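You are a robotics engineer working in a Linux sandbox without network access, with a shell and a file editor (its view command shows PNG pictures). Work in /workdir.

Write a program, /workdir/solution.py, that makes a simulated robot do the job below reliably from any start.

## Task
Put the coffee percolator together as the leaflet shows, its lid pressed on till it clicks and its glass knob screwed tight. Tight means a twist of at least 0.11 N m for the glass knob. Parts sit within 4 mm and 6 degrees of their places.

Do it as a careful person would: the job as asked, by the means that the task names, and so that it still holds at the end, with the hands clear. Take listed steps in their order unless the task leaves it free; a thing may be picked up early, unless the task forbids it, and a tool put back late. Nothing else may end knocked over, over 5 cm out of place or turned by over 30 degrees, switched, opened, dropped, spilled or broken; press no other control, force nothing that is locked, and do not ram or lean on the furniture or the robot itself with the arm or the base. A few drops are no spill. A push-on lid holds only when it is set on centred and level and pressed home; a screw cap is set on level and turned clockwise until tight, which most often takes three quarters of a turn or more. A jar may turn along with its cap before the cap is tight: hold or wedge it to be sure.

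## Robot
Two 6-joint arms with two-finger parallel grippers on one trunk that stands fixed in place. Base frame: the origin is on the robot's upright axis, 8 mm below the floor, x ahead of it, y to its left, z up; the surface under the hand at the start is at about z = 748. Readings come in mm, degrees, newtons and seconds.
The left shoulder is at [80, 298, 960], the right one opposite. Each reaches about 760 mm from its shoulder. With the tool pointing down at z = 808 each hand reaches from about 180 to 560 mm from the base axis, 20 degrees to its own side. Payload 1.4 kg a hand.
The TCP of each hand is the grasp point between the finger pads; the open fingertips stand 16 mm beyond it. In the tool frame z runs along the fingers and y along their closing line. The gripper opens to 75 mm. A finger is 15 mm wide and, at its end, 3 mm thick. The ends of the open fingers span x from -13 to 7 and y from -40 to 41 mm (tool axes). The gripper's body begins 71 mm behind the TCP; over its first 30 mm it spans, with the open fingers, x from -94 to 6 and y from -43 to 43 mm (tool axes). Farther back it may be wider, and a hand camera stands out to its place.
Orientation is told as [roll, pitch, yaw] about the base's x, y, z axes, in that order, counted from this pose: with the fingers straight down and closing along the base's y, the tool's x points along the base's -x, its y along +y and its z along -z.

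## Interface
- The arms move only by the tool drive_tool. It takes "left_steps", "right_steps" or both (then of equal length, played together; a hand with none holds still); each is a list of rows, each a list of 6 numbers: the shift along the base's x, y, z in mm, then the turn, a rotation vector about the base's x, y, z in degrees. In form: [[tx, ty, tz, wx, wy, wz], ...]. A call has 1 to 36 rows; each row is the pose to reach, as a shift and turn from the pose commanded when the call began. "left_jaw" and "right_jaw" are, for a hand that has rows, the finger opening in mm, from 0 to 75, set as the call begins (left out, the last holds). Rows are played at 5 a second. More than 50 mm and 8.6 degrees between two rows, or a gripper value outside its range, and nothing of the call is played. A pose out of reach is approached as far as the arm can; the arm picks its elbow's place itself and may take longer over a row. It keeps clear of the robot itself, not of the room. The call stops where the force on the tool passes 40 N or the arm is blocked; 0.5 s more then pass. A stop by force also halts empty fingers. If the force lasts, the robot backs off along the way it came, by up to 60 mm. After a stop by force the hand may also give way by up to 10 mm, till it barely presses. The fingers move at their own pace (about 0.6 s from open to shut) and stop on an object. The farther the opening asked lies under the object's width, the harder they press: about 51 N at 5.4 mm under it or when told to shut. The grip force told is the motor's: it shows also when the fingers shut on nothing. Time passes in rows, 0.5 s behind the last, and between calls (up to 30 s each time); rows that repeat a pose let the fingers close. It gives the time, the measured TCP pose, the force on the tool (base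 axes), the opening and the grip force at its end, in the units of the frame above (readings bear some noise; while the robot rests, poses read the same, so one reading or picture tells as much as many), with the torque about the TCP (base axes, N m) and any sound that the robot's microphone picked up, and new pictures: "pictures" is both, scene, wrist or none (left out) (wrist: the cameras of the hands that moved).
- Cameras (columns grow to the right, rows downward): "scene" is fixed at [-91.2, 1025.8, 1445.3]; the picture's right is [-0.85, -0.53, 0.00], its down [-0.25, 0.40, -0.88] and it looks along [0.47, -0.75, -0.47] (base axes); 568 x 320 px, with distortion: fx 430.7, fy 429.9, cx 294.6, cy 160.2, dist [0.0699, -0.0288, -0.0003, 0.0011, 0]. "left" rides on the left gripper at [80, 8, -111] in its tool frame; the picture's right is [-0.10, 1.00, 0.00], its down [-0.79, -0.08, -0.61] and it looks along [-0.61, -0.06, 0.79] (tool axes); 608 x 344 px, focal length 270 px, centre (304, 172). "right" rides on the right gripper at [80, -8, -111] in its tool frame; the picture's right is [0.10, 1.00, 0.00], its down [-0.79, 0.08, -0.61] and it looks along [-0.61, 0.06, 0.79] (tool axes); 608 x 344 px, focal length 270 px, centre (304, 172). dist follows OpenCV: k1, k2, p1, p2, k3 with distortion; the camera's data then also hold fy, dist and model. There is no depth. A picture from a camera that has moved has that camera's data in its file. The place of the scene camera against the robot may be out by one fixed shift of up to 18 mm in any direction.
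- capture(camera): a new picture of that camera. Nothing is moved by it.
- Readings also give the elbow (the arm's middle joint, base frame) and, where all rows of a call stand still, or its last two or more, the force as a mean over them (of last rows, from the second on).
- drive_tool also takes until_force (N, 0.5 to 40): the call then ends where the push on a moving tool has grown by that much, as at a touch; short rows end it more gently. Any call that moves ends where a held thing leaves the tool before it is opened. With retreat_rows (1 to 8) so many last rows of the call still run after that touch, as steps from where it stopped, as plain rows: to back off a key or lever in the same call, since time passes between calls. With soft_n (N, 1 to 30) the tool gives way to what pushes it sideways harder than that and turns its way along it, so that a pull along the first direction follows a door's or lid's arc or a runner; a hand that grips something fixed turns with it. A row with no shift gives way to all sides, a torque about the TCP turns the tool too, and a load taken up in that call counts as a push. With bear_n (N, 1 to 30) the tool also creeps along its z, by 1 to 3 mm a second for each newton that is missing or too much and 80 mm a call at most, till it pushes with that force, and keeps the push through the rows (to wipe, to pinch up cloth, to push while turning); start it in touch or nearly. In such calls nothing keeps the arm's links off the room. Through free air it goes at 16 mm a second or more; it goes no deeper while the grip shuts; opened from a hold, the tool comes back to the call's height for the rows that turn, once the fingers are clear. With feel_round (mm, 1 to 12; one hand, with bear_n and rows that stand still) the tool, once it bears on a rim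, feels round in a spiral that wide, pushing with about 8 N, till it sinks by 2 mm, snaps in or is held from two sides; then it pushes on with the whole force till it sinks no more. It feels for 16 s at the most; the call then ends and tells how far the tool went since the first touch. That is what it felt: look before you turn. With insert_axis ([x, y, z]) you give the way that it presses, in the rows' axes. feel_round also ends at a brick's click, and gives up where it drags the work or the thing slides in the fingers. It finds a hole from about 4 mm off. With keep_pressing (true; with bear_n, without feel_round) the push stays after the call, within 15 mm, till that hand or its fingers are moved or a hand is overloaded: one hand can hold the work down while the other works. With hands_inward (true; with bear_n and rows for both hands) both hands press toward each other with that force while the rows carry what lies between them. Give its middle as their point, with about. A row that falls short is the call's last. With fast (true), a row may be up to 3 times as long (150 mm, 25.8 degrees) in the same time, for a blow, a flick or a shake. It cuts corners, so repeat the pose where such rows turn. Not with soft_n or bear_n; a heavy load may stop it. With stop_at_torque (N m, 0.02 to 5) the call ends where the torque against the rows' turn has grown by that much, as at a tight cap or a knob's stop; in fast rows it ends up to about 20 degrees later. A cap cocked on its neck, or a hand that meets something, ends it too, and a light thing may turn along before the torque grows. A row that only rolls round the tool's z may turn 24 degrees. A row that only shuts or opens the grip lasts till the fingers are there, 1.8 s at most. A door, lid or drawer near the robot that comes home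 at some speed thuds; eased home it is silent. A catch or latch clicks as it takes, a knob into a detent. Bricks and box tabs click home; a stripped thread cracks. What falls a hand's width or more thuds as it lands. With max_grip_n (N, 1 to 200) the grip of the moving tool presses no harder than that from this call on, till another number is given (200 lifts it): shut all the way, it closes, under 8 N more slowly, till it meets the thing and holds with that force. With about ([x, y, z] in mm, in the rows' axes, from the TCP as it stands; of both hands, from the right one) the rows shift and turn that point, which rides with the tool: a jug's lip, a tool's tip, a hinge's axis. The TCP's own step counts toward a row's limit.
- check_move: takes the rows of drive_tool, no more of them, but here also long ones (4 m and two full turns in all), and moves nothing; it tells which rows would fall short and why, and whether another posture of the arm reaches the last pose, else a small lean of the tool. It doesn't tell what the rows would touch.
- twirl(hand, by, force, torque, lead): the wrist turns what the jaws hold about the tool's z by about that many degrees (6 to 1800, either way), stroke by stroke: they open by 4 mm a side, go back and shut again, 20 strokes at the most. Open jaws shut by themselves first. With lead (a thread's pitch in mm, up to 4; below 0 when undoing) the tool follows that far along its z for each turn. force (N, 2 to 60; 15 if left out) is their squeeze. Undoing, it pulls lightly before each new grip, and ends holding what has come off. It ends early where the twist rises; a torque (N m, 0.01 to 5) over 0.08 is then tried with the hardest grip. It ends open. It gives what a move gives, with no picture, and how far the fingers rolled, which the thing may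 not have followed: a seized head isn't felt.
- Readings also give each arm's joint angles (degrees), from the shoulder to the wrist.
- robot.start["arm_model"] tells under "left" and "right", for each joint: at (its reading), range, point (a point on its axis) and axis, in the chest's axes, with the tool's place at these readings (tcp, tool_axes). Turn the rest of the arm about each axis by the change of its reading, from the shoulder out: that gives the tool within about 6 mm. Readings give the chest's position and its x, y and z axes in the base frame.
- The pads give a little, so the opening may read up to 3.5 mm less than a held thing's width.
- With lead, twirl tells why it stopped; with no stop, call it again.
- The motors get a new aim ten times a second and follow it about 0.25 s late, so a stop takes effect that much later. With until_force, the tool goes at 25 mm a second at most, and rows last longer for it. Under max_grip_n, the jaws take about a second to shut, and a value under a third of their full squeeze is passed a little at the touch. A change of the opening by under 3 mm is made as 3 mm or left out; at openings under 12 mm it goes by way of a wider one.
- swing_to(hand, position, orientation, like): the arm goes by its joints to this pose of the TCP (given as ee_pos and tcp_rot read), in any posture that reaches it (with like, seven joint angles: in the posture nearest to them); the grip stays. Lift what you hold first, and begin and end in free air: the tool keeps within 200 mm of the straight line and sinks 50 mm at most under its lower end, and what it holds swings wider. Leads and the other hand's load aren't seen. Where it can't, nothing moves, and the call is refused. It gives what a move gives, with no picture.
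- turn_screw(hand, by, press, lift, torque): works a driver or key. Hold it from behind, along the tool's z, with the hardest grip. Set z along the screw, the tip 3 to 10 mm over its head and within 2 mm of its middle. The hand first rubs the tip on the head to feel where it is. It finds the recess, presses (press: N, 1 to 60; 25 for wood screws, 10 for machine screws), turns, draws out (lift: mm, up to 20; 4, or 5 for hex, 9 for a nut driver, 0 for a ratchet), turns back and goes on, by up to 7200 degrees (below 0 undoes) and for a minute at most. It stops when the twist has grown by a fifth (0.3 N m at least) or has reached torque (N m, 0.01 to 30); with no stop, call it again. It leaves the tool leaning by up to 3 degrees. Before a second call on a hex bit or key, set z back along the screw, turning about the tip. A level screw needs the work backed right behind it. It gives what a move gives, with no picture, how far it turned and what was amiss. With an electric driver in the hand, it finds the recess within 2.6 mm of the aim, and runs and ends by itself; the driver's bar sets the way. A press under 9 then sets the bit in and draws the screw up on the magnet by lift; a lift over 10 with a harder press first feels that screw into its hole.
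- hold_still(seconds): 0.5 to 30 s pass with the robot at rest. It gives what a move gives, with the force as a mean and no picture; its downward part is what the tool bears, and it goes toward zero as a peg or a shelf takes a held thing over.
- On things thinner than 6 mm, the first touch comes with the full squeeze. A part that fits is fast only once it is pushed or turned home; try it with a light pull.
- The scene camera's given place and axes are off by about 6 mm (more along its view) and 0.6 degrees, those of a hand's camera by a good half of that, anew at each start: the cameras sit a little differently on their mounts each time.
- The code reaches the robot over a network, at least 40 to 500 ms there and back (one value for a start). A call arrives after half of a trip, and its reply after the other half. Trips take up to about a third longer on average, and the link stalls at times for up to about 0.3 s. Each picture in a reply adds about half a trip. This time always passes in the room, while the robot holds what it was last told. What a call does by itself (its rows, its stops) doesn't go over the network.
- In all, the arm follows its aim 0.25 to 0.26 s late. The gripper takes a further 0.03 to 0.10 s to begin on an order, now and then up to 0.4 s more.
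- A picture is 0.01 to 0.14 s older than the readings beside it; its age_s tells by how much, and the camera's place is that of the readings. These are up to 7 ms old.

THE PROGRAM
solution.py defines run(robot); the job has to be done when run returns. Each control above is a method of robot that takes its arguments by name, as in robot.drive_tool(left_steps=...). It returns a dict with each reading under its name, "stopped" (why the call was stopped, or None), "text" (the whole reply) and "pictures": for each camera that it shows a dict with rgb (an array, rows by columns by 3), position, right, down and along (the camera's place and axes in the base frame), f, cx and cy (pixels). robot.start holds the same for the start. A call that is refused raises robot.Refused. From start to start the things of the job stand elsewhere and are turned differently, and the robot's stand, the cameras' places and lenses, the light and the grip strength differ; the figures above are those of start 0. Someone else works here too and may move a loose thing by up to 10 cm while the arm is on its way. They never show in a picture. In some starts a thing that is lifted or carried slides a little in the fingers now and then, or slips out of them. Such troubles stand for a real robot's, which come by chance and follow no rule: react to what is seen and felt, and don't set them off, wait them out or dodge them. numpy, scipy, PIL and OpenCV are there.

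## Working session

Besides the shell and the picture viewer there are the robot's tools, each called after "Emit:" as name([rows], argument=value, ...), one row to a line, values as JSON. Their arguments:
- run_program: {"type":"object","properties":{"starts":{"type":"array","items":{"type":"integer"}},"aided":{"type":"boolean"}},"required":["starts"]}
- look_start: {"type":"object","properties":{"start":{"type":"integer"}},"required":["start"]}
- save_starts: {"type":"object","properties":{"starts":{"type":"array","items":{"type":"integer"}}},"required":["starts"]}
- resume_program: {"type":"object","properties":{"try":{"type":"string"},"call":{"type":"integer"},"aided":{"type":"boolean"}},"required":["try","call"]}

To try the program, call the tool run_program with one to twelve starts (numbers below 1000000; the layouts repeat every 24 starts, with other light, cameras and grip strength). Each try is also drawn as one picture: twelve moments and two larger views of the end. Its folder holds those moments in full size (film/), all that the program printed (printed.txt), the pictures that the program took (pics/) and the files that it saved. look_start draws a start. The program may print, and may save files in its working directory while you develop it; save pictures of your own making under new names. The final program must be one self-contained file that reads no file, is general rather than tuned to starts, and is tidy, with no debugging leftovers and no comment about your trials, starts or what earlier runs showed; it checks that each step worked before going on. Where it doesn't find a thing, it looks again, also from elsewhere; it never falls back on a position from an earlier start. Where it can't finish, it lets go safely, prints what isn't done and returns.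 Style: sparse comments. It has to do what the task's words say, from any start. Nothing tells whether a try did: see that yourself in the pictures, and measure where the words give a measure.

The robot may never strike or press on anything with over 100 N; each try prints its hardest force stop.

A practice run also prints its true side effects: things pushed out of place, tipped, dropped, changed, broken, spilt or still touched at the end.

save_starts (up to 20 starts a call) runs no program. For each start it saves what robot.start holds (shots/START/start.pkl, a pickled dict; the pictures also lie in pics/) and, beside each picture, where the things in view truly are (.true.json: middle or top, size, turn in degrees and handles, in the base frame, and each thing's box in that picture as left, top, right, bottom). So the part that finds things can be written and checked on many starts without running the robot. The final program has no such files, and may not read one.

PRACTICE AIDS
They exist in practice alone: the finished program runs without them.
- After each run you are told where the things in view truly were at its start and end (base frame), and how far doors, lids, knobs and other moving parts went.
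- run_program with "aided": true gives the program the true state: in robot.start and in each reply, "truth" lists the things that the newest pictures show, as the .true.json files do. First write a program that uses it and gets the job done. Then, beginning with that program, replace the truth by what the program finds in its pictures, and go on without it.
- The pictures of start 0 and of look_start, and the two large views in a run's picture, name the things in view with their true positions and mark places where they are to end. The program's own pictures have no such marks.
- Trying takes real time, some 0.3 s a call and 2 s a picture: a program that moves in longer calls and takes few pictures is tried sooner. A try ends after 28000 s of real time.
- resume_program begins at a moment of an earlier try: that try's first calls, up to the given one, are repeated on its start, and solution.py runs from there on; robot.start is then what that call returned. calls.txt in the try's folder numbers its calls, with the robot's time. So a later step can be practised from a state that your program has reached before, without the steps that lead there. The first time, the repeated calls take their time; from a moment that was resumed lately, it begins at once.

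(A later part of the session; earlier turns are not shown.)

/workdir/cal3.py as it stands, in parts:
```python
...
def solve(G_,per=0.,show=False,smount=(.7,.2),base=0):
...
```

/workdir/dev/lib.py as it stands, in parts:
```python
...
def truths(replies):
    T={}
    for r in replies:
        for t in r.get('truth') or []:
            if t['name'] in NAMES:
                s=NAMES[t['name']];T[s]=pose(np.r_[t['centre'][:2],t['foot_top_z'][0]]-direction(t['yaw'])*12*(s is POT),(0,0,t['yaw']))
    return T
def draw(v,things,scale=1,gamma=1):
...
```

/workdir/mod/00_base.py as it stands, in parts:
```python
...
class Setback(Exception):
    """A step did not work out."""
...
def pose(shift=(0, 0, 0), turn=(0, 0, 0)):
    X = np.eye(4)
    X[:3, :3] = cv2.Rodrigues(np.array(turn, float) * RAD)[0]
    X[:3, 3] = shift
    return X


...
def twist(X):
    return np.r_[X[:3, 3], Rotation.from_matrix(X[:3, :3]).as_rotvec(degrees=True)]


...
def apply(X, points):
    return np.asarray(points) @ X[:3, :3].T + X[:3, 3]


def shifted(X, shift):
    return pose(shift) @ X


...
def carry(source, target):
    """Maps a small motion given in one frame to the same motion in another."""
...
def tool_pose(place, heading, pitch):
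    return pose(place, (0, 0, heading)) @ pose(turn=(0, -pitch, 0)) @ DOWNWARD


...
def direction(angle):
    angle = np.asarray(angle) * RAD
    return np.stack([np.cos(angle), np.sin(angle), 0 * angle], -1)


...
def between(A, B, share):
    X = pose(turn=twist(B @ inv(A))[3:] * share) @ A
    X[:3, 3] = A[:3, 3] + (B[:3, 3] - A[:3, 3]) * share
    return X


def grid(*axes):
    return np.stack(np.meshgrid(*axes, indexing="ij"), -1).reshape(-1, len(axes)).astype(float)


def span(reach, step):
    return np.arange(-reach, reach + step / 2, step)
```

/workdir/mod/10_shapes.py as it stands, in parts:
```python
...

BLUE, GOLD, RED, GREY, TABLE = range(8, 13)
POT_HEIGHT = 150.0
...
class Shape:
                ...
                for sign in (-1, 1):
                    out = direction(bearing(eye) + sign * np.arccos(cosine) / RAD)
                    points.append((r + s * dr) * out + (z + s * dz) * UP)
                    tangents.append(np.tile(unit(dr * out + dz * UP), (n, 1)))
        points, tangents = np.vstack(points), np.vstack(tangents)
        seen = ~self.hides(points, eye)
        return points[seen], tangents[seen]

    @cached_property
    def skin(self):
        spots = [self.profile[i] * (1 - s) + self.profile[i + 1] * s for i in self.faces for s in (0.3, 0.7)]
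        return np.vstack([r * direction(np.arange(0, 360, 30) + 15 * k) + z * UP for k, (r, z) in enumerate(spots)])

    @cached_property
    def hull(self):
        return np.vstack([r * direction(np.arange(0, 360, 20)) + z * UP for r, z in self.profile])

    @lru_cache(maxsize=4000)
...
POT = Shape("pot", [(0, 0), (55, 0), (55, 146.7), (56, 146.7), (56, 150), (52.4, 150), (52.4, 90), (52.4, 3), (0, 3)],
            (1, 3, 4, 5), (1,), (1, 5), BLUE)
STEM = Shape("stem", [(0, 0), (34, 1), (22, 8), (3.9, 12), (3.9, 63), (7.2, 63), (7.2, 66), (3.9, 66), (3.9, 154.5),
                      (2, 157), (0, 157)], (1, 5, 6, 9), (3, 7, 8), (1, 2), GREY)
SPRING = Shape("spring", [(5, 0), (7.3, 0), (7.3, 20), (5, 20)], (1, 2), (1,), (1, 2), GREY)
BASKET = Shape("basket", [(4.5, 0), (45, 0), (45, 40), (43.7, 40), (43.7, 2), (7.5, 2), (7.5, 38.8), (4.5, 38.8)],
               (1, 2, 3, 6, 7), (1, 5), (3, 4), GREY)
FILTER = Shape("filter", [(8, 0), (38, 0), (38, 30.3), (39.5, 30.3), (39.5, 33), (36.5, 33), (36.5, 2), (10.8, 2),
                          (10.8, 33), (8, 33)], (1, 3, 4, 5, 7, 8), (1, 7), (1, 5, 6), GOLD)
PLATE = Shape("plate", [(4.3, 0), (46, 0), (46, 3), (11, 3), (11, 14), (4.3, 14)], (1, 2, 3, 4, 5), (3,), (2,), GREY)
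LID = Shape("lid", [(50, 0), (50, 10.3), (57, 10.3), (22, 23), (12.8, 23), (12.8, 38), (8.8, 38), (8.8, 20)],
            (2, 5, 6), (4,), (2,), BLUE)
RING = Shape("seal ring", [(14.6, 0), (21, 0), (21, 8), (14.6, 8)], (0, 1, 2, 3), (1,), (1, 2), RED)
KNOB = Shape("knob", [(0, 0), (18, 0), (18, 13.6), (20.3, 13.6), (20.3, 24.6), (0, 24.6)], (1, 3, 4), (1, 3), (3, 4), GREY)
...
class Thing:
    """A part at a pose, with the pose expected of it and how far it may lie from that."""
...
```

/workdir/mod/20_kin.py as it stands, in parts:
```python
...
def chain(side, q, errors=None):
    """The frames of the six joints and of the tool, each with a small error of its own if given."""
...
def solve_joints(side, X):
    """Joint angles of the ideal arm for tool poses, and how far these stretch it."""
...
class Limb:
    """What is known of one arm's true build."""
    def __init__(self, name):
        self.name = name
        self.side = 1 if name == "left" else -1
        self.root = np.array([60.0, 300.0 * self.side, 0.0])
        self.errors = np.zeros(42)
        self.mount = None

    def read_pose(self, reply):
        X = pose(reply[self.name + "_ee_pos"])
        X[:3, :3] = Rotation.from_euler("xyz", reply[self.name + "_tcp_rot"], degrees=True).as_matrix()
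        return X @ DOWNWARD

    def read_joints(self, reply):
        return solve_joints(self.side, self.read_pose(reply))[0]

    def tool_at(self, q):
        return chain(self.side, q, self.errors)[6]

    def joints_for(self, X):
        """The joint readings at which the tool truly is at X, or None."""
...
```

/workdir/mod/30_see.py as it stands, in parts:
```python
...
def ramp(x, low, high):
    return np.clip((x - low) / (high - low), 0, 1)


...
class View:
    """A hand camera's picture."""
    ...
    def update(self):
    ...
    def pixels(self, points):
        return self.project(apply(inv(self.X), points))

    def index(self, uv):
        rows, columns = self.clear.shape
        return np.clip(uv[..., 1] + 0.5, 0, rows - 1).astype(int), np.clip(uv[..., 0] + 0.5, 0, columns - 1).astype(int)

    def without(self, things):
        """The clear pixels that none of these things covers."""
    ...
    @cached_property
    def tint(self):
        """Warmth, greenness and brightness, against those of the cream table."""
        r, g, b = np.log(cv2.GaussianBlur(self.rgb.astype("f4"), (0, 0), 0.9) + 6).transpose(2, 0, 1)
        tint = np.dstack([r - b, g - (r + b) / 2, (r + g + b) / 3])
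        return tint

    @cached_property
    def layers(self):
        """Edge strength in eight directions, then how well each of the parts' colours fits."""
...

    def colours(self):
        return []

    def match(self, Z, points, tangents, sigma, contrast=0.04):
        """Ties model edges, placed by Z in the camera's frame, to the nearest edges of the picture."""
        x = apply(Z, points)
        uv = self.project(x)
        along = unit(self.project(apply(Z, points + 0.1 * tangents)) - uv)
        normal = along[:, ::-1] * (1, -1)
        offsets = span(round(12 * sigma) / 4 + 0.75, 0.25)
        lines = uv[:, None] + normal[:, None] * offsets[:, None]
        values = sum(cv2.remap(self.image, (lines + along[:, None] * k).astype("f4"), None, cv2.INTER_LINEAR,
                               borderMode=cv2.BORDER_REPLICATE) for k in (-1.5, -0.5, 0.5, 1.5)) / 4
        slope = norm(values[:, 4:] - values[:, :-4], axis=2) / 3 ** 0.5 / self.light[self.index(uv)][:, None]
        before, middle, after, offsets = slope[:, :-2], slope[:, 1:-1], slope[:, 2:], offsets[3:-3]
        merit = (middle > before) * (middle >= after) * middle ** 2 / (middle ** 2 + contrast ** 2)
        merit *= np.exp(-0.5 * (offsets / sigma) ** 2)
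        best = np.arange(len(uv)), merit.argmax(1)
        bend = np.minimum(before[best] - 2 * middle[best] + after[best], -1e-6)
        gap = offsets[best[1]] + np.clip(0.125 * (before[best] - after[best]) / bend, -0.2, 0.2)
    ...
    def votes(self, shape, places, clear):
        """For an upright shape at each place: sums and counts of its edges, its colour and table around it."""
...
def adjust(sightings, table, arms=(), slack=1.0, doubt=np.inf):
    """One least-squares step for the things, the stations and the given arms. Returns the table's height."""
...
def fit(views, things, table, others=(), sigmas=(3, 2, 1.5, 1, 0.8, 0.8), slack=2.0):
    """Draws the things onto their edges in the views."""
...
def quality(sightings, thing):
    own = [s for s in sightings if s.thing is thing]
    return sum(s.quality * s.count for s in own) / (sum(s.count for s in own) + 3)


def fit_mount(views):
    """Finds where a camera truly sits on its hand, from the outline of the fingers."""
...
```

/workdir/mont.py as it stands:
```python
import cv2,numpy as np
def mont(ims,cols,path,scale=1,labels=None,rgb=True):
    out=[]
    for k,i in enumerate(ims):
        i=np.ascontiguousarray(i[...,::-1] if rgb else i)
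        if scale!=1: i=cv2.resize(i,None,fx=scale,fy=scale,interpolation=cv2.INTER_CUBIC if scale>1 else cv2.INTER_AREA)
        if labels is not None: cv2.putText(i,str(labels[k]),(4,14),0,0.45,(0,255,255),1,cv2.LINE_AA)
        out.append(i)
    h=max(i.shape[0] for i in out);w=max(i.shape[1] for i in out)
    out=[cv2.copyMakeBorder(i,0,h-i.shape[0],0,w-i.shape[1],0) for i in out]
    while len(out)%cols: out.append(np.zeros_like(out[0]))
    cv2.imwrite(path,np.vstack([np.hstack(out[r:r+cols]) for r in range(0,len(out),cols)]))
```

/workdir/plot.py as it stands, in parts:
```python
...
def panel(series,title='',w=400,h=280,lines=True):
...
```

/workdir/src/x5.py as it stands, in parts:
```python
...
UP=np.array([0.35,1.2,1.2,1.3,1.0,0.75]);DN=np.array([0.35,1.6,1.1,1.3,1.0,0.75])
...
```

View /workdir/pics/m.png

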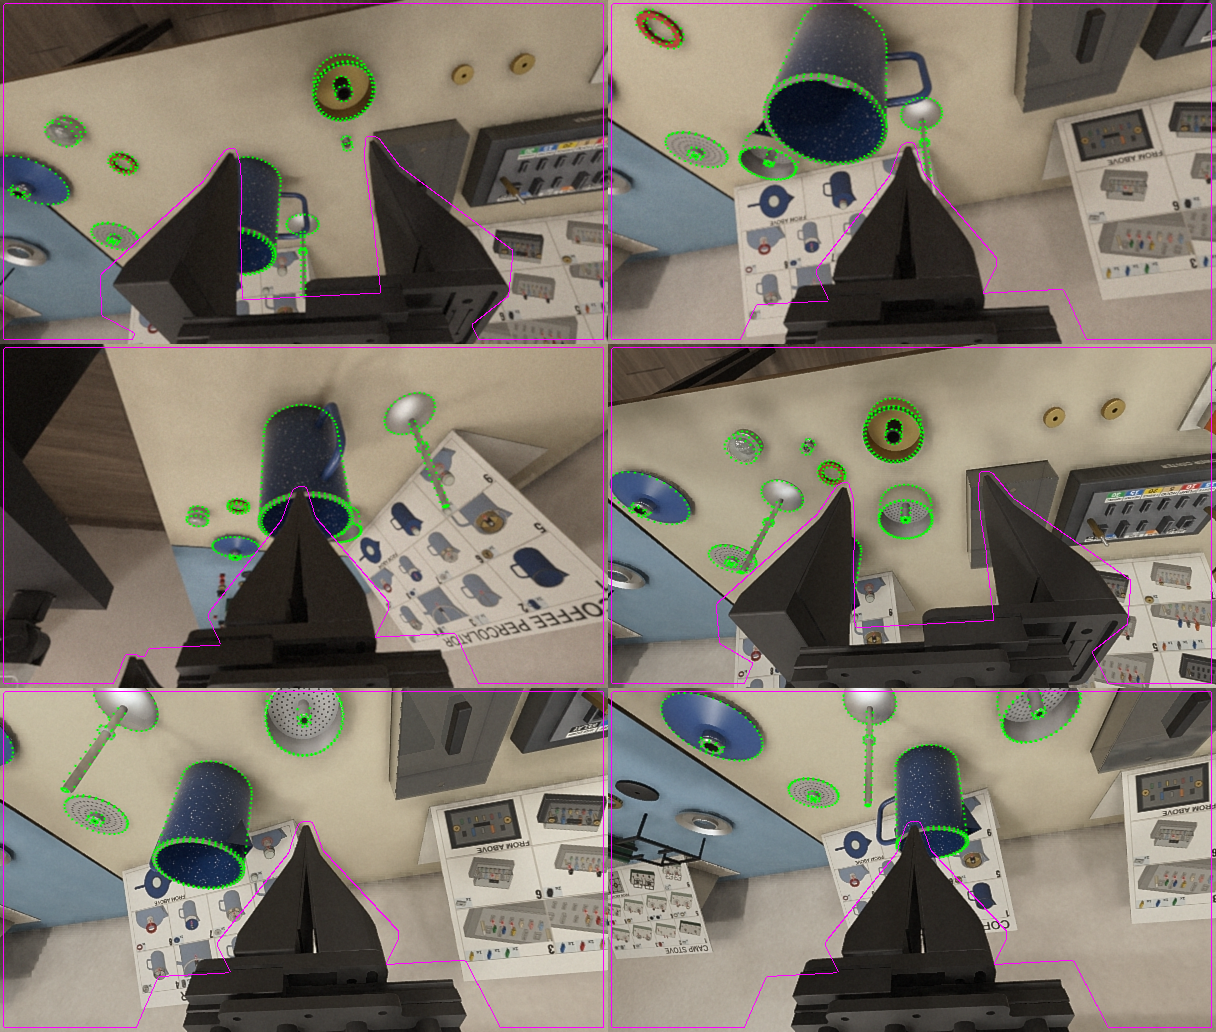

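```bash
cd /workdir && python3 - <<'E'
s=open('mod/30_see.py').read()
s=s.replace('''        """Warmth, greenness and brightness, against those of the cream table."""''','''        """Warmth, greenness and brightness."""''')
s=s.replace('''        tint = np.dstack([r - b, g - (r + b) / 2, (r + g + b) / 3])
        return tint
''','''        return np.dstack([r - b, g - (r + b) / 2, (r + g + b) / 3])
''').replace('''    @cached_property
    def tint(self):''','''    def tint(self):''')
s=s.replace('''    def colours(self):
        return []
''','''    def colours(self):
        warm, green, bright = cv2.split(self.tint() - self.arm.table_tint)
        rough = np.sqrt(cv2.GaussianBlur((bright - cv2.GaussianBlur(bright, (0, 0), 3)) ** 2, (0, 0), 1.5))
        blue = ramp(-warm, 0.2, 0.4) * ramp(-green, 0.03, 0.06)
        gold = ramp(warm, 0.15, 0.3) * ramp(green, 0.01, 0.05)
        red = ramp(warm, 0.1, 0.3) * ramp(-green, 0.06, 0.14)
        grey = ramp(-warm, 0.03, 0.08) * ramp(warm, -0.32, -0.24) * ramp(bright, -1.3, -0.9)
        wire = ramp(-abs(warm + 0.05), -0.2, -0.12) * ramp(rough, 0.02, 0.06) * ramp(bright, -1.1, -0.7)
        table = ramp(-abs(warm - 0.01), -0.075, -0.045) * ramp(-abs(green), -0.03, -0.018) * ramp(bright, -0.7, -0.5)
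        return [blue, gold, red, grey, wire, table * ramp(-rough, -0.08, -0.04)]

    def on_plane(self, height):
        """Where each pixel's ray meets a level plane."""
        rows, columns = self.clear.shape
        uv = grid(np.arange(rows), np.arange(columns))[:, ::-1]
        rays = np.c_[(uv - self.centre) / self.f, np.ones(len(uv))] @ self.X[:3, :3].T
        reach = (height - self.X[2, 3]) / np.minimum(rays[:, 2:], -1e-3)
        return (self.X[:3, 3] + rays * reach).reshape(rows, columns, 3)
''')
s+='''def fit_table_tint(views, table):
    """The commonest warm tint in the middle of the work area is the table's."""
    samples = []
    for view in views:
        inside = (abs(view.on_plane(table)[..., :2] - (480, 20)) < (190, 240)).all(2)
        samples.append(view.tint()[inside & view.clear])
    samples = np.vstack(samples)
    samples = samples[(samples[:, 0] > -0.05) & (samples[:, 2] > np.percentile(samples[:, 2], 90) - 0.5)]
    tint = np.median(samples, 0)
    for width in (0.1, 0.05, 0.03):
        tint = np.median(samples[abs(samples[:, 0] - tint[0]) < width], 0)
    views[0].arm.table_tint = tint


def likeness(views, shape, places, others=()):
    """How well an upright shape at each of the places fits the views, from 0 to about 1."""
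    sums, counts = sum(view.votes(shape, places, view.without(others)) for view in views)
    edges, colour, around = np.maximum(sums, 0) / (counts + 0.15)
    return 2 * edges * (0.05 + 0.95 * colour) * (0.3 + 0.7 * around)


def likely_places(views, shape, places):
    """Those places at which at least one view, and a fair share of all, shows the shape's colour."""
    hits, seen = np.zeros((2, len(places)))
    for view in views:
        at = view.index(view.pixels(places + shape.skin.mean(0)))
        size = int(shape.radius * 1.3) | 1
        hits += view.clear[at] & (cv2.blur(view.layers[shape.colour].astype("u1"), (size, size))[at] > 15)
        seen += view.clear[at]
    return places[hits > 0.3 * seen]


def peaks(places, scores, count, apart):
    found = []
    scores = scores.copy()
    while len(found) < count and len(scores) and scores.max() > 0:
        found.append(places[scores.argmax()])
        scores[norm(places - found[-1], axis=1) < apart] = 0
    return found


'''
open('mod/30_see.py','w').write(s)
s=open('mod/10_shapes.py').read()
s=s.replace("BLUE, GOLD, RED, GREY, TABLE = range(8, 13)","BLUE, GOLD, RED, GREY, WIRE, TABLE = range(8, 14)").replace("(1, 2), (1,), (1, 2), GREY)","(1, 2), (1,), (1, 2), WIRE)")
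open('mod/10_shapes.py','w').write(s)
s=open('mod/20_kin.py').read()
s=s.replace("        self.mount = None\n","        self.mount = None\n        self.table_tint = None\n")
open('mod/20_kin.py','w').write(s)
E
cat > mod/40_scene.py <<'E'
# ---------------------------------------------------------------- the table and what is on it

AREA_LOW, AREA_HIGH = np.array([180, -520]), np.array([940, 520])


class Scene:
    def __init__(self, arms):
        self.arms = arms
        self.table = 742.0
        self.things = {}
        self.sightings = []

    def others(self, shape):
        return [thing for thing in self.things.values() if thing.shape is not shape]

    def places(self, step):
        return grid(*(np.arange(low, high, step) for low, high in zip(AREA_LOW, AREA_HIGH)), [self.table])

    def refine(self, doubts=(20, 20)):
        for doubt in doubts:
            self.table = adjust(self.sightings, self.table, self.arms, doubt=doubt)

    def spot_alone(self, view, shape):
        """Finds a coloured part in a single view whose place is only roughly known."""
        places = likely_places([view], shape, self.places(5))
        for place in peaks(places, likeness([view], shape, places), 1, 0):
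            ray = place + shape.height / 2 * UP - view.X[:3, 3]
            places = place + grid(span(12, 2), span(12, 2), span(0.12, 0.03)) @ np.array([(1, 0, 0), (0, 1, 0), ray])
            scores = likeness([view], shape, places)
            thing = Thing(shape, pose(places[scores.argmax()]), (30, 30, 20, 3, 3, 1), False)
            found = fit([view], [thing], self.table, sigmas=(4, 3, 2, 2, 1.5, 1, 0.8), slack=0.01)
            if scores.max() > 0.2 and quality(found, thing) > 0.5 and found[0].share > 0.6:
                return found
        return []

    def calibrate(self, views):
        """Finds the arms' errors from the coloured parts, seen from several places."""
        self.sightings = []
        for shape in (POT, LID, FILTER, RING):
            found = [s for view in views for s in self.spot_alone(view, shape)]
            groups = [[s for s in found if norm(s.thing.foot - lead.thing.foot) < 50] for lead in found]
            group = max(groups, key=len, default=[])
            if len(group) > 1:
                thing = Thing(shape, pose(np.mean([s.thing.foot for s in group], 0)))
                for s in group:
                    s.thing = thing
                self.sightings += group
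        self.refine((1e5, 1e3, 100, 20, 20))
        for view in views:
            view.update()

    def search(self, views, shape, places):
        """The best match of a shape standing at one of the places: its score, the thing and its sightings."""
        others = self.others(shape)
        for other in others:
            if other.on_table:
                places = places[norm((places - other.foot)[:, :2], axis=1) > shape.radius + other.shape.radius - 8]
        places = likely_places(views, shape, places)
        best = (0, None)
        for place in peaks(places, likeness(views, shape, places, others), 3, 15):
            close = place + grid(span(3, 1), span(3, 1), [0])
            scores = likeness(views, shape, close, others)
            if scores.max() > best[0]:
                best = scores.max(), close[scores.argmax()]
        if best[1] is None:
            return 0, None, []
        thing = Thing(shape, pose(best[1]))
        return best[0], thing, fit(views, [thing], self.table, others, (2, 1.5, 1, 0.8), slack=1.0)


E
cat > t.py <<'E'
from dev.lib import *
from multiprocessing import Pool
def one(s):
    t0=time.time()
    L=pickle.load(open(f'runs/010_start{s}/log.pkl','rb'))
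    A={h:Limb(h) for h in('left','right')};O={'left':'right','right':'left'}
    V=[View(r,A[h],A[O[h]]) for tag,h,r,_ in L if tag in('home','survey')]
    sc=Scene(list(A.values()))
    for a in A.values():
        own=[v for v in V if v.arm is a];fit_mount(own[:4])
        for v in own: v.update()
        fit_table_tint(own,sc.table)
    T=truths([l[2] for l in L])
    sc.calibrate(V);t1=time.time()
    out=f'{s} n={len(sc.sightings)} dz={sc.table-T[POT][2,3]:.1f} '
    for k in(POT,LID,FILTER,RING,BASKET,PLATE,STEM,KNOB,SPRING):
        P=sc.places(3);fx=[v.station.fix.copy() for v in V]
        s2=sc.search(V,k,P[norm(P-T[k][:3,3],axis=1)>25])[0]
        for v,f in zip(V,fx): v.station.fix=f;v.update()
        score,t,S=sc.search(V,k,P)
        if t is None: out+=k.name+'?? ';continue
        sc.things[k]=t;e=norm((t.foot-T[k][:3,3])[:2])
        out+=f'{k.name[:3]} {score:.2f}/{s2:.2f} q{quality(S,t):.2f} e{e:.0f}{"!!" if e>8 else ""} | '
        sc.sightings=[x for x in sc.sightings if x.thing.shape is not k]+[x for x in S if x.quality>.45];sc.refine()
        for v in V: v.update()
    return out+'%.1f %.1fs'%(t1-t0,time.time()-t1)
with Pool(2) as p: print('\n'.join(p.map(one,range(24,36))))
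E
python3 t.py
```

```text
24 n=18 dz=-3.0 pot 0.40/0.03 q0.63 e1 | lid 0.49/0.06 q0.85 e1 | fil 0.56/0.03 q0.82 e3 | sea 0.68/0.01 q0.81 e0 | bas 0.71/0.07 q0.68 e0 | pla 0.74/0.08 q0.79 e1 | ste 0.24/0.05 q0.67 e2 | kno 0.47/0.12 q0.55 e2 | spr 0.55/0.14 q0.62 e3 | 2.2 12.2s
25 n=15 dz=-2.9 pot 0.48/0.03 q0.67 e5 | lid 0.63/0.06 q0.85 e2 | fil 0.62/0.03 q0.81 e2 | sea 0.61/0.01 q0.81 e2 | bas 0.74/0.08 q0.69 e2 | pla 0.80/0.08 q0.76 e1 | ste 0.67/0.05 q0.76 e2 | kno 0.52/0.12 q0.54 e1 | spr 0.59/0.13 q0.61 e1 | 1.9 12.4s
26 n=21 dz=-3.4 pot 0.55/0.04 q0.69 e4 | lid 0.64/0.04 q0.82 e2 | fil 0.73/0.06 q0.74 e1 | sea 0.67/0.01 q0.78 e2 | bas 0.73/0.12 q0.66 e1 | pla 0.70/0.10 q0.71 e2 | ste 0.61/0.06 q0.68 e2 | kno 0.48/0.12 q0.49 e2 | spr 0.54/0.10 q0.60 e3 | 2.2 15.6s
27 n=21 dz=-0.3 pot 0.59/0.05 q0.71 e0 | lid 0.66/0.04 q0.86 e1 | fil 0.77/0.04 q0.80 e0 | sea 0.61/0.01 q0.80 e1 | bas 0.77/0.18 q0.72 e0 | pla 0.63/0.11 q0.64 e1 | ste 0.59/0.05 q0.79 e1 | kno 0.48/0.10 q0.54 e1 | spr 0.67/0.10 q0.56 e1 | 1.9 11.3s
28 n=19 dz=-4.1 pot 0.53/0.04 q0.71 e2 | lid 0.43/0.04 q0.83 e2 | fil 0.66/0.08 q0.75 e0 | sea 0.65/0.01 q0.84 e1 | bas 0.82/0.16 q0.70 e2 | pla 0.68/0.11 q0.69 e3 | ste 0.47/0.06 q0.76 e2 | kno 0.57/0.12 q0.57 e2 | spr 0.65/0.16 q0.60 e2 | 1.9 11.2s
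29 n=13 dz=1.0 pot 0.30/0.03 q0.49 e3 | lid 0.66/0.04 q0.83 e3 | fil 0.64/0.06 q0.77 e5 | sea 0.29/0.04 q0.73 e10!! | bas 0.74/0.10 q0.71 e6 | pla 0.60/0.09 q0.68 e9!! | ste 0.52/0.06 q0.75 e7 | kno 0.40/0.10 q0.42 e2 | spr 0.59/0.11 q0.57 e5 | 1.9 12.3s
30 n=22 dz=-1.8 pot 0.61/0.05 q0.73 e3 | lid 0.63/0.04 q0.86 e2 | fil 0.62/0.03 q0.80 e1 | sea 0.51/0.01 q0.76 e2 | bas 0.79/0.09 q0.71 e2 | pla 0.75/0.08 q0.73 e2 | ste 0.53/0.05 q0.72 e2 | kno 0.51/0.14 q0.56 e1 | spr 0.57/0.11 q0.60 e1 | 1.8 11.8s
31 n=17 dz=-3.6 pot 0.56/0.03 q0.66 e2 | lid 0.61/0.05 q0.89 e3 | fil 0.58/0.03 q0.82 e0 | sea 0.52/0.02 q0.81 e1 | bas 0.71/0.13 q0.64 e2 | pla 0.80/0.10 q0.83 e3 | ste 0.51/0.05 q0.66 e3 | kno 0.60/0.15 q0.54 e1 | spr 0.63/0.11 q0.64 e2 | 1.8 11.8s
32 n=20 dz=-0.9 pot 0.54/0.03 q0.69 e0 | lid 0.46/0.05 q0.85 e1 | fil 0.60/0.04 q0.80 e1 | sea 0.64/0.01 q0.83 e0 | bas 0.74/0.08 q0.73 e1 | pla 0.77/0.08 q0.77 e1 | ste 0.46/0.07 q0.71 e1 | kno 0.50/0.13 q0.54 e1 | spr 0.68/0.16 q0.60 e0 | 1.9 11.6s
33 n=19 dz=-0.7 pot 0.57/0.05 q0.70 e2 | lid 0.58/0.07 q0.84 e1 | fil 0.74/0.06 q0.74 e1 | sea 0.71/0.01 q0.79 e1 | bas 0.74/0.09 q0.66 e1 | pla 0.68/0.09 q0.69 e1 | ste 0.65/0.06 q0.74 e2 | kno 0.46/0.12 q0.49 e2 | spr 0.32/0.14 q0.54 e2 | 2.0 13.8s
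34 n=15 dz=-2.1 pot 0.48/0.03 q0.64 e2 | lid 0.60/0.05 q0.85 e2 | fil 0.59/0.03 q0.73 e1 | sea 0.67/0.01 q0.79 e1 | bas 0.68/0.12 q0.63 e3 | pla 0.76/0.08 q0.67 e0 | ste 0.41/0.05 q0.72 e1 | kno 0.51/0.09 q0.51 e1 | spr 0.57/0.13 q0.57 e1 | 1.8 11.9s
35 n=17 dz=-3.4 pot 0.46/0.04 q0.73 e3 | lid 0.59/0.06 q0.89 e2 | fil 0.73/0.07 q0.80 e2 | sea 0.52/0.01 q0.83 e3 | bas 0.83/0.10 q0.72 e3 | pla 0.70/0.08 q0.80 e2 | ste 0.66/0.06 q0.79 e3 | kno 0.48/0.10 q0.59 e1 | spr 0.46/0.11 q0.68 e2 | 1.8 12.0s
```

```bash
cd /workdir && cp t.py dev/detect_test.py
cat > mod/25_arm.py <<'E'
# ---------------------------------------------------------------- moving

# How far an aim must lead each joint to overcome its friction, turning backward and forward.
FRICTION = np.array([(0.35, 1.6, 1.1, 1.3, 1.0, 0.75), (0.35, 1.2, 1.2, 1.3, 1.0, 0.75)])
STIFFNESS = np.array([80, 80, 80, 15, 10, 10]) * 1000 * RAD
TAP_GAIN = 0.5
JOINTS = np.arange(6)


class Body:
    """The robot, with its newest readings."""

    def __init__(self, robot):
        self.robot, self.reply = robot, robot.start

    def call(self, control, **arguments):
        self.reply = getattr(self.robot, control)(**arguments)
        return self.reply


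class Arm(Limb):
    def __init__(self, name, body):
        super().__init__(name)
        self.body = body
        self.aim = None
        self.weight = np.zeros(6)
        self.tap_floor = FRICTION + 0.7

    @property
    def q(self):
        return self.read_joints(self.body.reply)

    @property
    def tool(self):
        return self.tool_at(self.q)

    @property
    def opening(self):
        return self.body.reply[self.name + "_opening"]

    def levers(self, q, point):
        """The motion of a point that rides with the tool, for a degree of each joint."""
        frames = chain(self.side, q, self.errors)
        at = pose(apply(frames[6], point))
        return np.array([carry(frame, at)[:, 3:] @ axis for frame, axis in zip(frames, JOINT_AXES)]).T

    def lead_for(self, q, point, force):
        """How far the aims must lead the joints for the tool to push with this force."""
        return self.levers(q, point)[:3].T @ force / RAD / STIFFNESS

    def rest(self):
        """Makes the present pose the commanded one."""
        reply = self.body.reply
        self.aim = self.read_pose(reply)
        self.body.call("swing_to", hand=self.name, position=reply[self.name + "_ee_pos"],
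                       orientation=reply[self.name + "_tcp_rot"], like=reply[self.name + "_joint angles"])

    def play(self, aims, jaw=None, **options):
        if self.aim is None:
            self.rest()
        if jaw is not None:
            options[self.name + "_jaw"] = float(jaw)
        for first in range(0, len(aims), 36):
            poses = [chain(self.side, q)[6] for q in aims[first:first + 36]]
            rows = [[*(X[:3, 3] - self.aim[:3, 3]), *twist(X @ inv(self.aim))[3:]] for X in poses]
            reply = self.body.call("drive_tool", fast=True, **{self.name + "_steps": rows}, **options)
            self.aim = poses[-1]
            if reply["stopped"] or "approached as far" in reply["text"]:
                self.aim = None
                raise Setback(reply["stopped"] or "a pose was out of reach")

    def follow(self, track, jaw=None, push=None, **options):
        """Runs through joint readings, leading each joint against its friction."""
        steps = np.diff(np.vstack([self.q, track]), axis=0)
        way = np.tanh(steps * len(track) / 0.2)
        aims = list(track + way * np.where(way > 0, FRICTION[1], FRICTION[0]))
        aims += [aims[-1], track[-1]]
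        if push is not None:
            aims = [q + self.lead_for(q, *push) for q in aims]
        self.play(aims, jaw, **options)

    def move(self, *goals, step=40, **options):
        """Takes the tool through the goals in straight lines."""
        track, start = [], self.tool
        for goal in goals:
            turn = norm(twist(goal @ inv(start))[3:])
            count = int(np.ceil(max(norm(goal[:3, 3] - start[:3, 3]), 6 * turn) / step))
            shares = np.arange(1, count + 1) / count
            if goal is goals[-1]:
                shares = np.r_[shares[:-1], 1 - 0.3 / count, 1]
            track += [self.joints_for(between(start, goal, share)) for share in shares]
            start = goal
        if track[-1] is None:
            raise Setback("a pose is out of reach")
        self.follow(np.array([q for q in track if q is not None]), **options)

    def nudge(self, goal, point, allowed):
        """Taps single joints until the point is where it would be with the tool at the goal."""
        allowed = np.array(allowed, float)
        for _ in range(14):
            q, tool = self.q, self.tool
            error = np.r_[apply(goal, point) - apply(tool, point), twist(goal @ inv(tool))[3:]] / allowed
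            if abs(error).max() < 1:
                return True
            levers = self.levers(q, point) / allowed[:, None]
            plans = []
            for used in product((0, 1), repeat=6):
                turn = np.linalg.solve((levers * used).T @ (levers * used) + 0.02 * np.eye(6), (levers * used).T @ error)
                scatter = levers * used * (0.08 + 0.2 * abs(turn))
                plans.append((norm(levers @ turn - error) ** 2 + norm(scatter) ** 2, turn))
            turn = min(plans[1:], key=lambda plan: plan[0])[1].clip(-1.5, 1.5)
            way, floors = np.sign(turn), ((turn > 0).astype(int), JOINTS)
            self.play([q + way * self.tap_floor[floors] + turn / TAP_GAIN, q + turn])
            went = (self.q - q) * way
            log('tap', self.name, turn, self.tap_floor[floors].copy(), went, error * allowed)  # DEV
            self.tap_floor[floors] += abs(way) * np.where(went < 0.06, 0.25, (0.5 * (abs(turn) - went) / TAP_GAIN).clip(-0.3, 0.3))
        return False

    def grip(self, opening, force=200):
        self.play([solve_joints(self.side, self.aim)[0]] * 3, opening, max_grip_n=force)


E
cat > dev/head.py <<'E'
import pickle as _pk
_F=open('log.pkl','wb');_T=open('log.txt','w')
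np.set_printoptions(precision=2,suppress=True,linewidth=200)
def log(*a):
    _pk.dump(a,_F);_F.flush()
def say(*a):
    print(*[round(float(x),2) if isinstance(x,float) else x for x in a],file=_T,flush=True)
E
cat >> dev/lib.py <<'E'
def log(*a): pass
def say(*a): print(*[round(float(x),2) if isinstance(x,float) else x for x in a])
def load(run):
    f=open(sorted(glob.glob(f'/workdir/runs/{run}/log.pkl'))[-1],'rb');L=[]
    try:
        while 1: L.append(pickle.load(f))
    except (EOFError,pickle.UnpicklingError): return L
E
cat > dev/x6.py <<'E'
def run(robot):
    b=Body(robot);rng=np.random.default_rng(0)
    for h in('left','right'):
        a=Arm(h,b);a.move(tool_pose((290,330*a.side,1000),0,10))
    for h in('left','right'):
        a=Arm(h,b)
        for r in(380,440,500):
            X=tool_pose(a.root+r*direction(-10*a.side)+975*UP,-10*a.side,28);a.move(shifted(X,(-40,20,30)));a.move(X,step=15)
            say(h,r,'move',twist(inv(X)@a.tool))
            for k in range(3):
                t=b.reply['clock'];G=shifted(X,rng.normal(0,2,3)*(k>0));ok=a.nudge(G,(15,0,30),(.5,.5,2,1,1,3));say(ok,b.reply['clock']-t)
        a.move(tool_pose((290,330*a.side,1000),0,10))
E
cat mod/*.py dev/head.py dev/x6.py > solution.py
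```

```text
(no output)
```

Emit:
run_program(starts=[40,41,42], aided=true)

```text
start 40: the program ran to its end; ended at 86 s after 70 calls; force stops 0; side effects: none; picture: runs/012_start40/film.png
truly, at the start (base frame, mm): percolator pot middle [624.0, 51.0, 820.0], turned 176.0 degrees; pump stem middle [618.0, 275.0, 824.0], turned -109.0 degrees; stem spring middle [389.0, 126.0, 755.0], turned 143.0 degrees; coffee basket middle [502.0, 200.0, 765.0], turned -180.0 degrees; mesh filter middle [373.0, 220.0, 762.0], turned -37.0 degrees; spreader plate middle [734.0, -159.0, 752.0], turned 110.0 degrees; seal ring middle [417.0, -110.0, 749.0], turned -29.0 degrees; percolator lid middle [544.0, -117.0, 764.0], turned -84.0 degrees; glass knob middle [438.0, 66.0, 761.0], turned -18.0 degrees; cover thumb nut middle [383.0, 458.0, 751.0], turned -84.0 degrees; panel cover middle [563.0, 421.0, 777.0], turned 6.0 degrees
truly, at the end (base frame, mm): percolator pot middle [624.0, 51.0, 820.0], turned 176.0 degrees; pump stem middle [618.0, 275.0, 824.0], turned -109.0 degrees; stem spring middle [389.0, 126.0, 755.0], turned 143.0 degrees; coffee basket middle [502.0, 200.0, 765.0], turned -180.0 degrees; mesh filter middle [373.0, 220.0, 762.0], turned -37.0 degrees; spreader plate middle [734.0, -159.0, 752.0], turned 110.0 degrees; seal ring middle [417.0, -110.0, 749.0], turned -29.0 degrees; percolator lid middle [544.0, -117.0, 764.0], turned -84.0 degrees; glass knob middle [438.0, 66.0, 761.0], turned -18.0 degrees; cover thumb nut middle [383.0, 458.0, 751.0], turned -84.0 degrees; cover thumb nut middle [376.0, 532.0, 751.0], turned -84.0 degrees; rubber grommet middle [502.0, -453.0, 752.0], turned -84.0 degrees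; panel cover middle [563.0, 421.0, 777.0], turned 6.0 degrees; rubber grommet middle [507.0, -505.0, 752.0], turned -84.0 degrees; large burner cap middle [585.0, -434.0, 749.0], turned -84.0 degrees; burner thumb nut middle [513.0, -562.0, 751.0], turned -84.0 degrees

start 41: the program ran to its end; ended at 164 s after 123 calls; force stops 0; side effects: none; picture: runs/012_start41/film.png
truly, at the start (base frame, mm): percolator pot middle [521.0, -120.0, 814.0], turned -5.0 degrees; pump stem middle [691.0, -115.0, 817.0], turned 159.0 degrees; stem spring middle [501.0, -275.0, 749.0], turned -12.0 degrees; coffee basket middle [664.0, 63.0, 759.0], turned -52.0 degrees; mesh filter middle [464.0, 145.0, 755.0], turned 157.0 degrees; spreader plate middle [680.0, -276.0, 746.0], turned 174.0 degrees; seal ring middle [364.0, -104.0, 743.0], turned 95.0 degrees; percolator lid middle [398.0, -269.0, 758.0], turned 1.0 degrees; glass knob middle [542.0, -222.0, 754.0], turned 117.0 degrees; rubber grommet middle [396.0, -559.0, 745.0], turned -95.0 degrees; cover thumb nut middle [446.0, 358.0, 745.0], turned -95.0 degrees; large burner cap middle [481.0, -555.0, 743.0], turned -95.0 degrees
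truly, at the end (base frame, mm): percolator pot middle [521.0, -120.0, 814.0], turned -5.0 degrees; pump stem middle [691.0, -115.0, 817.0], turned 159.0 degrees; stem spring middle [501.0, -275.0, 749.0], turned -12.0 degrees; coffee basket middle [664.0, 63.0, 759.0], turned -52.0 degrees; mesh filter middle [464.0, 145.0, 755.0], turned 157.0 degrees; spreader plate middle [680.0, -276.0, 746.0], turned 174.0 degrees; seal ring middle [364.0, -104.0, 743.0], turned 95.0 degrees; percolator lid middle [398.0, -269.0, 758.0], turned 1.0 degrees; glass knob middle [542.0, -222.0, 754.0], turned 117.0 degrees; cover thumb nut middle [446.0, 358.0, 745.0], turned -95.0 degrees; cover thumb nut middle [452.0, 433.0, 745.0], turned -95.0 degrees; rubber grommet middle [396.0, -559.0, 745.0], turned -95.0 degrees; large burner cap middle [481.0, -555.0, 743.0], turned -95.0 degrees; rubber grommet middle [391.0, -611.0, 745.0], turned -95.0 degrees; panel cover middle [616.0, 289.0, 770.0], turned -5.0 degrees; burner thumb nut middle [387.0, -668.0, 745.0], turned -95.0 degrees

start 42: the program ran to its end; ended at 124 s after 112 calls; force stops 0; side effects: none; picture: runs/012_start42/film.png
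truly, at the start (base frame, mm): percolator pot middle [428.0, -59.0, 822.0], turned -28.0 degrees; pump stem middle [630.0, 14.0, 826.0], turned -86.0 degrees; stem spring middle [348.0, 68.0, 757.0], turned -145.0 degrees; coffee basket middle [537.0, 176.0, 767.0], turned -89.0 degrees; mesh filter middle [407.0, 137.0, 764.0], turned -81.0 degrees; spreader plate middle [683.0, -201.0, 754.0], turned 155.0 degrees; seal ring middle [682.0, -79.0, 751.0], turned -19.0 degrees; percolator lid middle [523.0, -252.0, 766.0], turned -76.0 degrees; glass knob middle [413.0, -212.0, 763.0], turned -80.0 degrees; cover thumb nut middle [384.0, 381.0, 753.0], turned -84.0 degrees
truly, at the end (base frame, mm): percolator pot middle [428.0, -59.0, 822.0], turned -28.0 degrees; pump stem middle [630.0, 14.0, 826.0], turned -86.0 degrees; stem spring middle [348.0, 68.0, 757.0], turned -145.0 degrees; coffee basket middle [537.0, 176.0, 767.0], turned -89.0 degrees; mesh filter middle [407.0, 137.0, 764.0], turned -81.0 degrees; spreader plate middle [683.0, -201.0, 754.0], turned 155.0 degrees; seal ring middle [682.0, -79.0, 751.0], turned -19.0 degrees; percolator lid middle [523.0, -252.0, 766.0], turned -76.0 degrees; glass knob middle [413.0, -212.0, 763.0], turned -80.0 degrees; cover thumb nut middle [384.0, 381.0, 753.0], turned -84.0 degrees; cover thumb nut middle [375.0, 456.0, 753.0], turned -84.0 degrees; panel cover middle [564.0, 346.0, 779.0], turned 6.0 degrees; rubber grommet middle [511.0, -529.0, 754.0], turned -84.0 degrees; fuse panel middle [534.0, 564.0, 798.0], turned -84.0 degrees; rubber grommet middle [517.0, -581.0, 754.0], turned -84.0 degrees; large burner cap middle [594.0, -509.0, 751.0], turned -84.0 degrees
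```

```bash
cd /workdir && for s in 40 41 42; do cat runs/012_start$s/log.txt | tr '\n' ' ' | sed 's/left/\nleft/g;s/right/\nright/g'; done; cat plot.py
```

```text
left 380 move [3.81 0.38 0.92 0.05 0.8  0.09] True 1.1 True 1.0 True 1.0 
left 440 move [ 1.58  1.29  0.07  0.05  0.3  -0.09] True 1.0 True 3.0 False 13.9 
left 500 move [ 1.66  0.24 -2.81  0.05  0.2  -0.09] True 2.0 True 1.0 True 2.0 
right 380 move [ 3.23  0.62 -0.02  0.05  0.6   0.09] True 1.0 True 3.0 True 0.9 
right 440 move [ 2.72  0.56 -0.54  0.2   0.3  -0.  ] True 2.9 True 2.0 True 2.1 
right 500 move [ 1.31  0.65 -2.06  0.15  0.2  -0.09] True 2.0 True 4.1 True 5.9 
left 380 move [ 1.6  -0.19 -1.53  0.05  0.3   0.09] True 2.4 True 6.0 True 2.4 
left 440 move [ 1.15  0.68 -0.72  0.05 -0.3   0.09] True 2.3 True 15.6 True 7.3 
left 500 move [-0.44  0.98 -2.71  0.09 -0.1   0.18] True 3.6 False 17.1 True 6.1 
right 380 move [ 1.46 -0.6   1.6   0.04  0.4   0.27] True 4.8 True 4.8 True 3.7 
right 440 move [ 2.11 -0.57 -1.46 -0.05 -0.    0.09] True 3.6 True 4.9 True 2.3 
right 500 move [-0.13  1.58 -1.18  0.29 -0.2   0.18] True 13.3 True 15.7 True 8.3 
left 380 move [ 2.24  0.66  1.3  -0.2   0.7   0.  ] True 2.0 True 1.0 True 1.9 
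left 440 move [ 0.88  0.23  0.67 -0.1  -0.   -0.  ] True 0.0 False 13.6 True 7.7 
left 500 move [ 2.7   1.55 -2.23  0.15  0.2   0.09] True 11.6 False 13.6 True 1.9 
right 380 move [ 3.06 -0.02  2.45  0.1   0.6  -0.  ] True 1.0 True 0.9 True 2.0 
right 440 move [ 3.45  0.57 -0.47 -0.05  0.3   0.09] True 3.9 False 13.6 True 1.9 
right 500 move [ 2.45  0.55 -2.32  0.14  0.3   0.27] True 2.9 True 5.8 True 4.0 import numpy as np,cv2
COL=[(220,30,30),(30,140,30),(30,30,220),(200,130,0),(150,0,170),(0,160,170),(0,0,0)]
def panel(series,title='',w=400,h=280,lines=True):
    im=np.full((h,w,3),255,np.uint8)
    X=np.concatenate([np.asarray(s[0],float) for s in series]);Y=np.concatenate([np.asarray(s[1],float) for s in series])
    x0,x1,y0,y1=np.nanmin(X),np.nanmax(X)+1e-9,np.nanmin(Y),np.nanmax(Y)+1e-9
    f=lambda x,y:(int(40+(x-x0)/(x1-x0)*(w-50)),int(h-22-(y-y0)/(y1-y0)*(h-42)))
    def ticks(a,b):
        s=10**np.floor(np.log10((b-a)/3));s*=1 if (b-a)/s<8 else 2 if (b-a)/s<16 else 5
        return np.arange(np.ceil(a/s)*s,b,s)
    for t in ticks(x0,x1): cv2.line(im,f(t,y0),f(t,y1),(220,220,220));cv2.putText(im,f'{t:.4g}' if abs(t)>1e-9 else '0',(f(t,y0)[0]-8,h-6),0,0.35,(0,0,0))
    for t in ticks(y0,y1): cv2.line(im,f(x0,t),f(x1,t),(220,220,220));cv2.putText(im,f'{t:.4g}' if abs(t)>1e-9 else '0',(2,f(x0,t)[1]+3),0,0.35,(0,0,0))
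    for k,(x,y) in enumerate(series):
        P=[f(a,b) for a,b in zip(x,y) if np.isfinite(a+b)]
        for i,p in enumerate(P):
            cv2.circle(im,p,2,COL[k%7],-1)
            if i and lines: cv2.line(im,P[i-1],p,COL[k%7])
    cv2.putText(im,title,(45,13),0,0.45,(0,0,0))
    return im
```

```bash
cd /workdir && cat > dev/taps.py <<'E'
import sys;sys.path.insert(0,'/workdir')
from dev.lib import *
from plot import panel
runs=sorted(glob.glob('runs/'+sys.argv[1]+'*'))
P=[]
D=[[l for l in load(r[5:]) if l[0]=='tap' and l[1]==h] for r in runs for h in('left','right')]
for j in range(6):
    S=[([np.sign(l[2][j])*l[3][j]+l[2][j]/TAP_GAIN for l in d if l[2][j]],[l[4][j]*np.sign(l[2][j]) for l in d if l[2][j]]) for d in D]
    if sum(len(s[0]) for s in S)>1: P.append(panel(S,f'J{j+1}',lines=False))
mont(P,3,'pics/m.png')
if len(sys.argv)>2:
    for l in D[int(sys.argv[2])][4:24]: print(l[2],l[4]*np.sign(l[2]),l[5])
E
python3 dev/taps.py 012 4
```

```text
[ 0.   -0.17  0.    0.    0.   -1.18] [-0.    0.01  0.   -0.    0.   -1.17] [-0.36 -1.22  1.29 -0.54 -0.01 -0.58]
[ 0.    0.    0.    0.86  0.   -1.38] [ 0.    0.   -0.    1.02  0.   -1.46] [-4.24 -0.79 -1.49 -0.09  0.02 -0.05]
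[ 0.    0.    0.   -0.13  0.   -0.18] [ 0.    0.   -0.   -0.1   0.    0.04] [ 0.49 -0.39 -0.38  0.45 -1.09 -1.38]
[ 0.    0.    0.    0.    0.   -0.43] [ 0.   -0.    0.   -0.   -0.   -0.41] [-0.06 -0.58 -0.48  0.47 -0.99 -1.38]
[ 0.    0.    0.    0.    0.   -0.32] [ 0.   -0.    0.   -0.    0.   -0.16] [-0.05 -0.48 -0.49  0.65 -1.01 -1.78]
[ 0.    0.    0.    0.    0.   -0.26] [ 0.    0.   -0.   -0.    0.   -0.35] [-0.05 -0.43 -0.49  0.74 -1.03 -1.94]
[0.   0.   0.   0.   0.   0.13] [-0.    0.   -0.    0.   -0.    0.07] [-0.04 -0.03 -0.49  0.92 -1.05 -2.24]
[ 0.    0.    0.    0.    0.   -0.02] [ 0.   -0.    0.   -0.   -0.   -0.07] [-0.04 -0.18 -0.49  0.83 -1.04 -2.19]
[ 0.    0.    0.    0.    0.   -0.19] [ 0.    0.   -0.   -0.    0.   -0.09] [-0.04 -0.38 -0.49  0.83 -1.04 -2.29]
[0.   0.   0.   0.   0.   0.04] [ 0.   -0.    0.   -0.    0.    0.03] [-0.04 -0.13 -0.49  0.92 -1.05 -2.34]
[ 0.    0.    0.    0.    0.   -0.14] [ 0.   -0.    0.   -0.    0.   -0.14] [-0.04 -0.33 -0.49  0.92 -1.05 -2.34]
[ 0.    0.    0.    0.    0.   -0.17] [-0.  -0.   0.  -0.  -0.  -0.1] [-0.03 -0.38 -0.49  1.01 -1.06 -2.5 ]
[ 0.    0.    0.    0.    0.   -0.17] [-0.   0.  -0.  -0.   0.  -0.1] [-0.03 -0.38 -0.49  1.01 -1.06 -2.6 ]
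[0.   0.   0.   0.   0.   0.16] [-0.    0.   -0.    0.    0.    0.24] [-0.03 -0.02 -0.49  1.1  -1.07 -2.65]
[0.   0.   0.   0.   0.   0.19] [-0.    0.   -0.    0.   -0.    0.34] [-0.03  0.02 -0.49  1.01 -1.06 -2.4 ]
[ 0.   -0.08  0.   -0.69  0.   -0.2 ] [-0.   -0.04  0.   -0.5  -0.   -0.28] [ 3.14 -0.93  1.37  0.83 -1.04 -2.09]
[ 0.    0.    0.   -0.24  0.    0.75] [-0.    0.   -0.   -0.   -0.    0.56] [ 1.16  0.46  0.67  0.99 -0.55 -2.24]
[ 0.    0.    0.   -0.23  0.    0.66] [ 0.    0.   -0.   -0.48  0.    0.58] [ 1.14  0.41  0.77  0.72 -0.52 -1.68]
[ 0.    0.    0.    0.33  0.   -0.65] [ 0.   -0.    0.    0.37 -0.   -0.66] [-1.66 -0.55  0.16  0.63 -0.   -1.27]
[ 0.    0.    0.   -0.12  0.2   0.  ] [-0.    0.   -0.   -0.26  0.3   0.  ] [ 0.39 -0.83  0.67  0.83 -0.43 -1.93]
```

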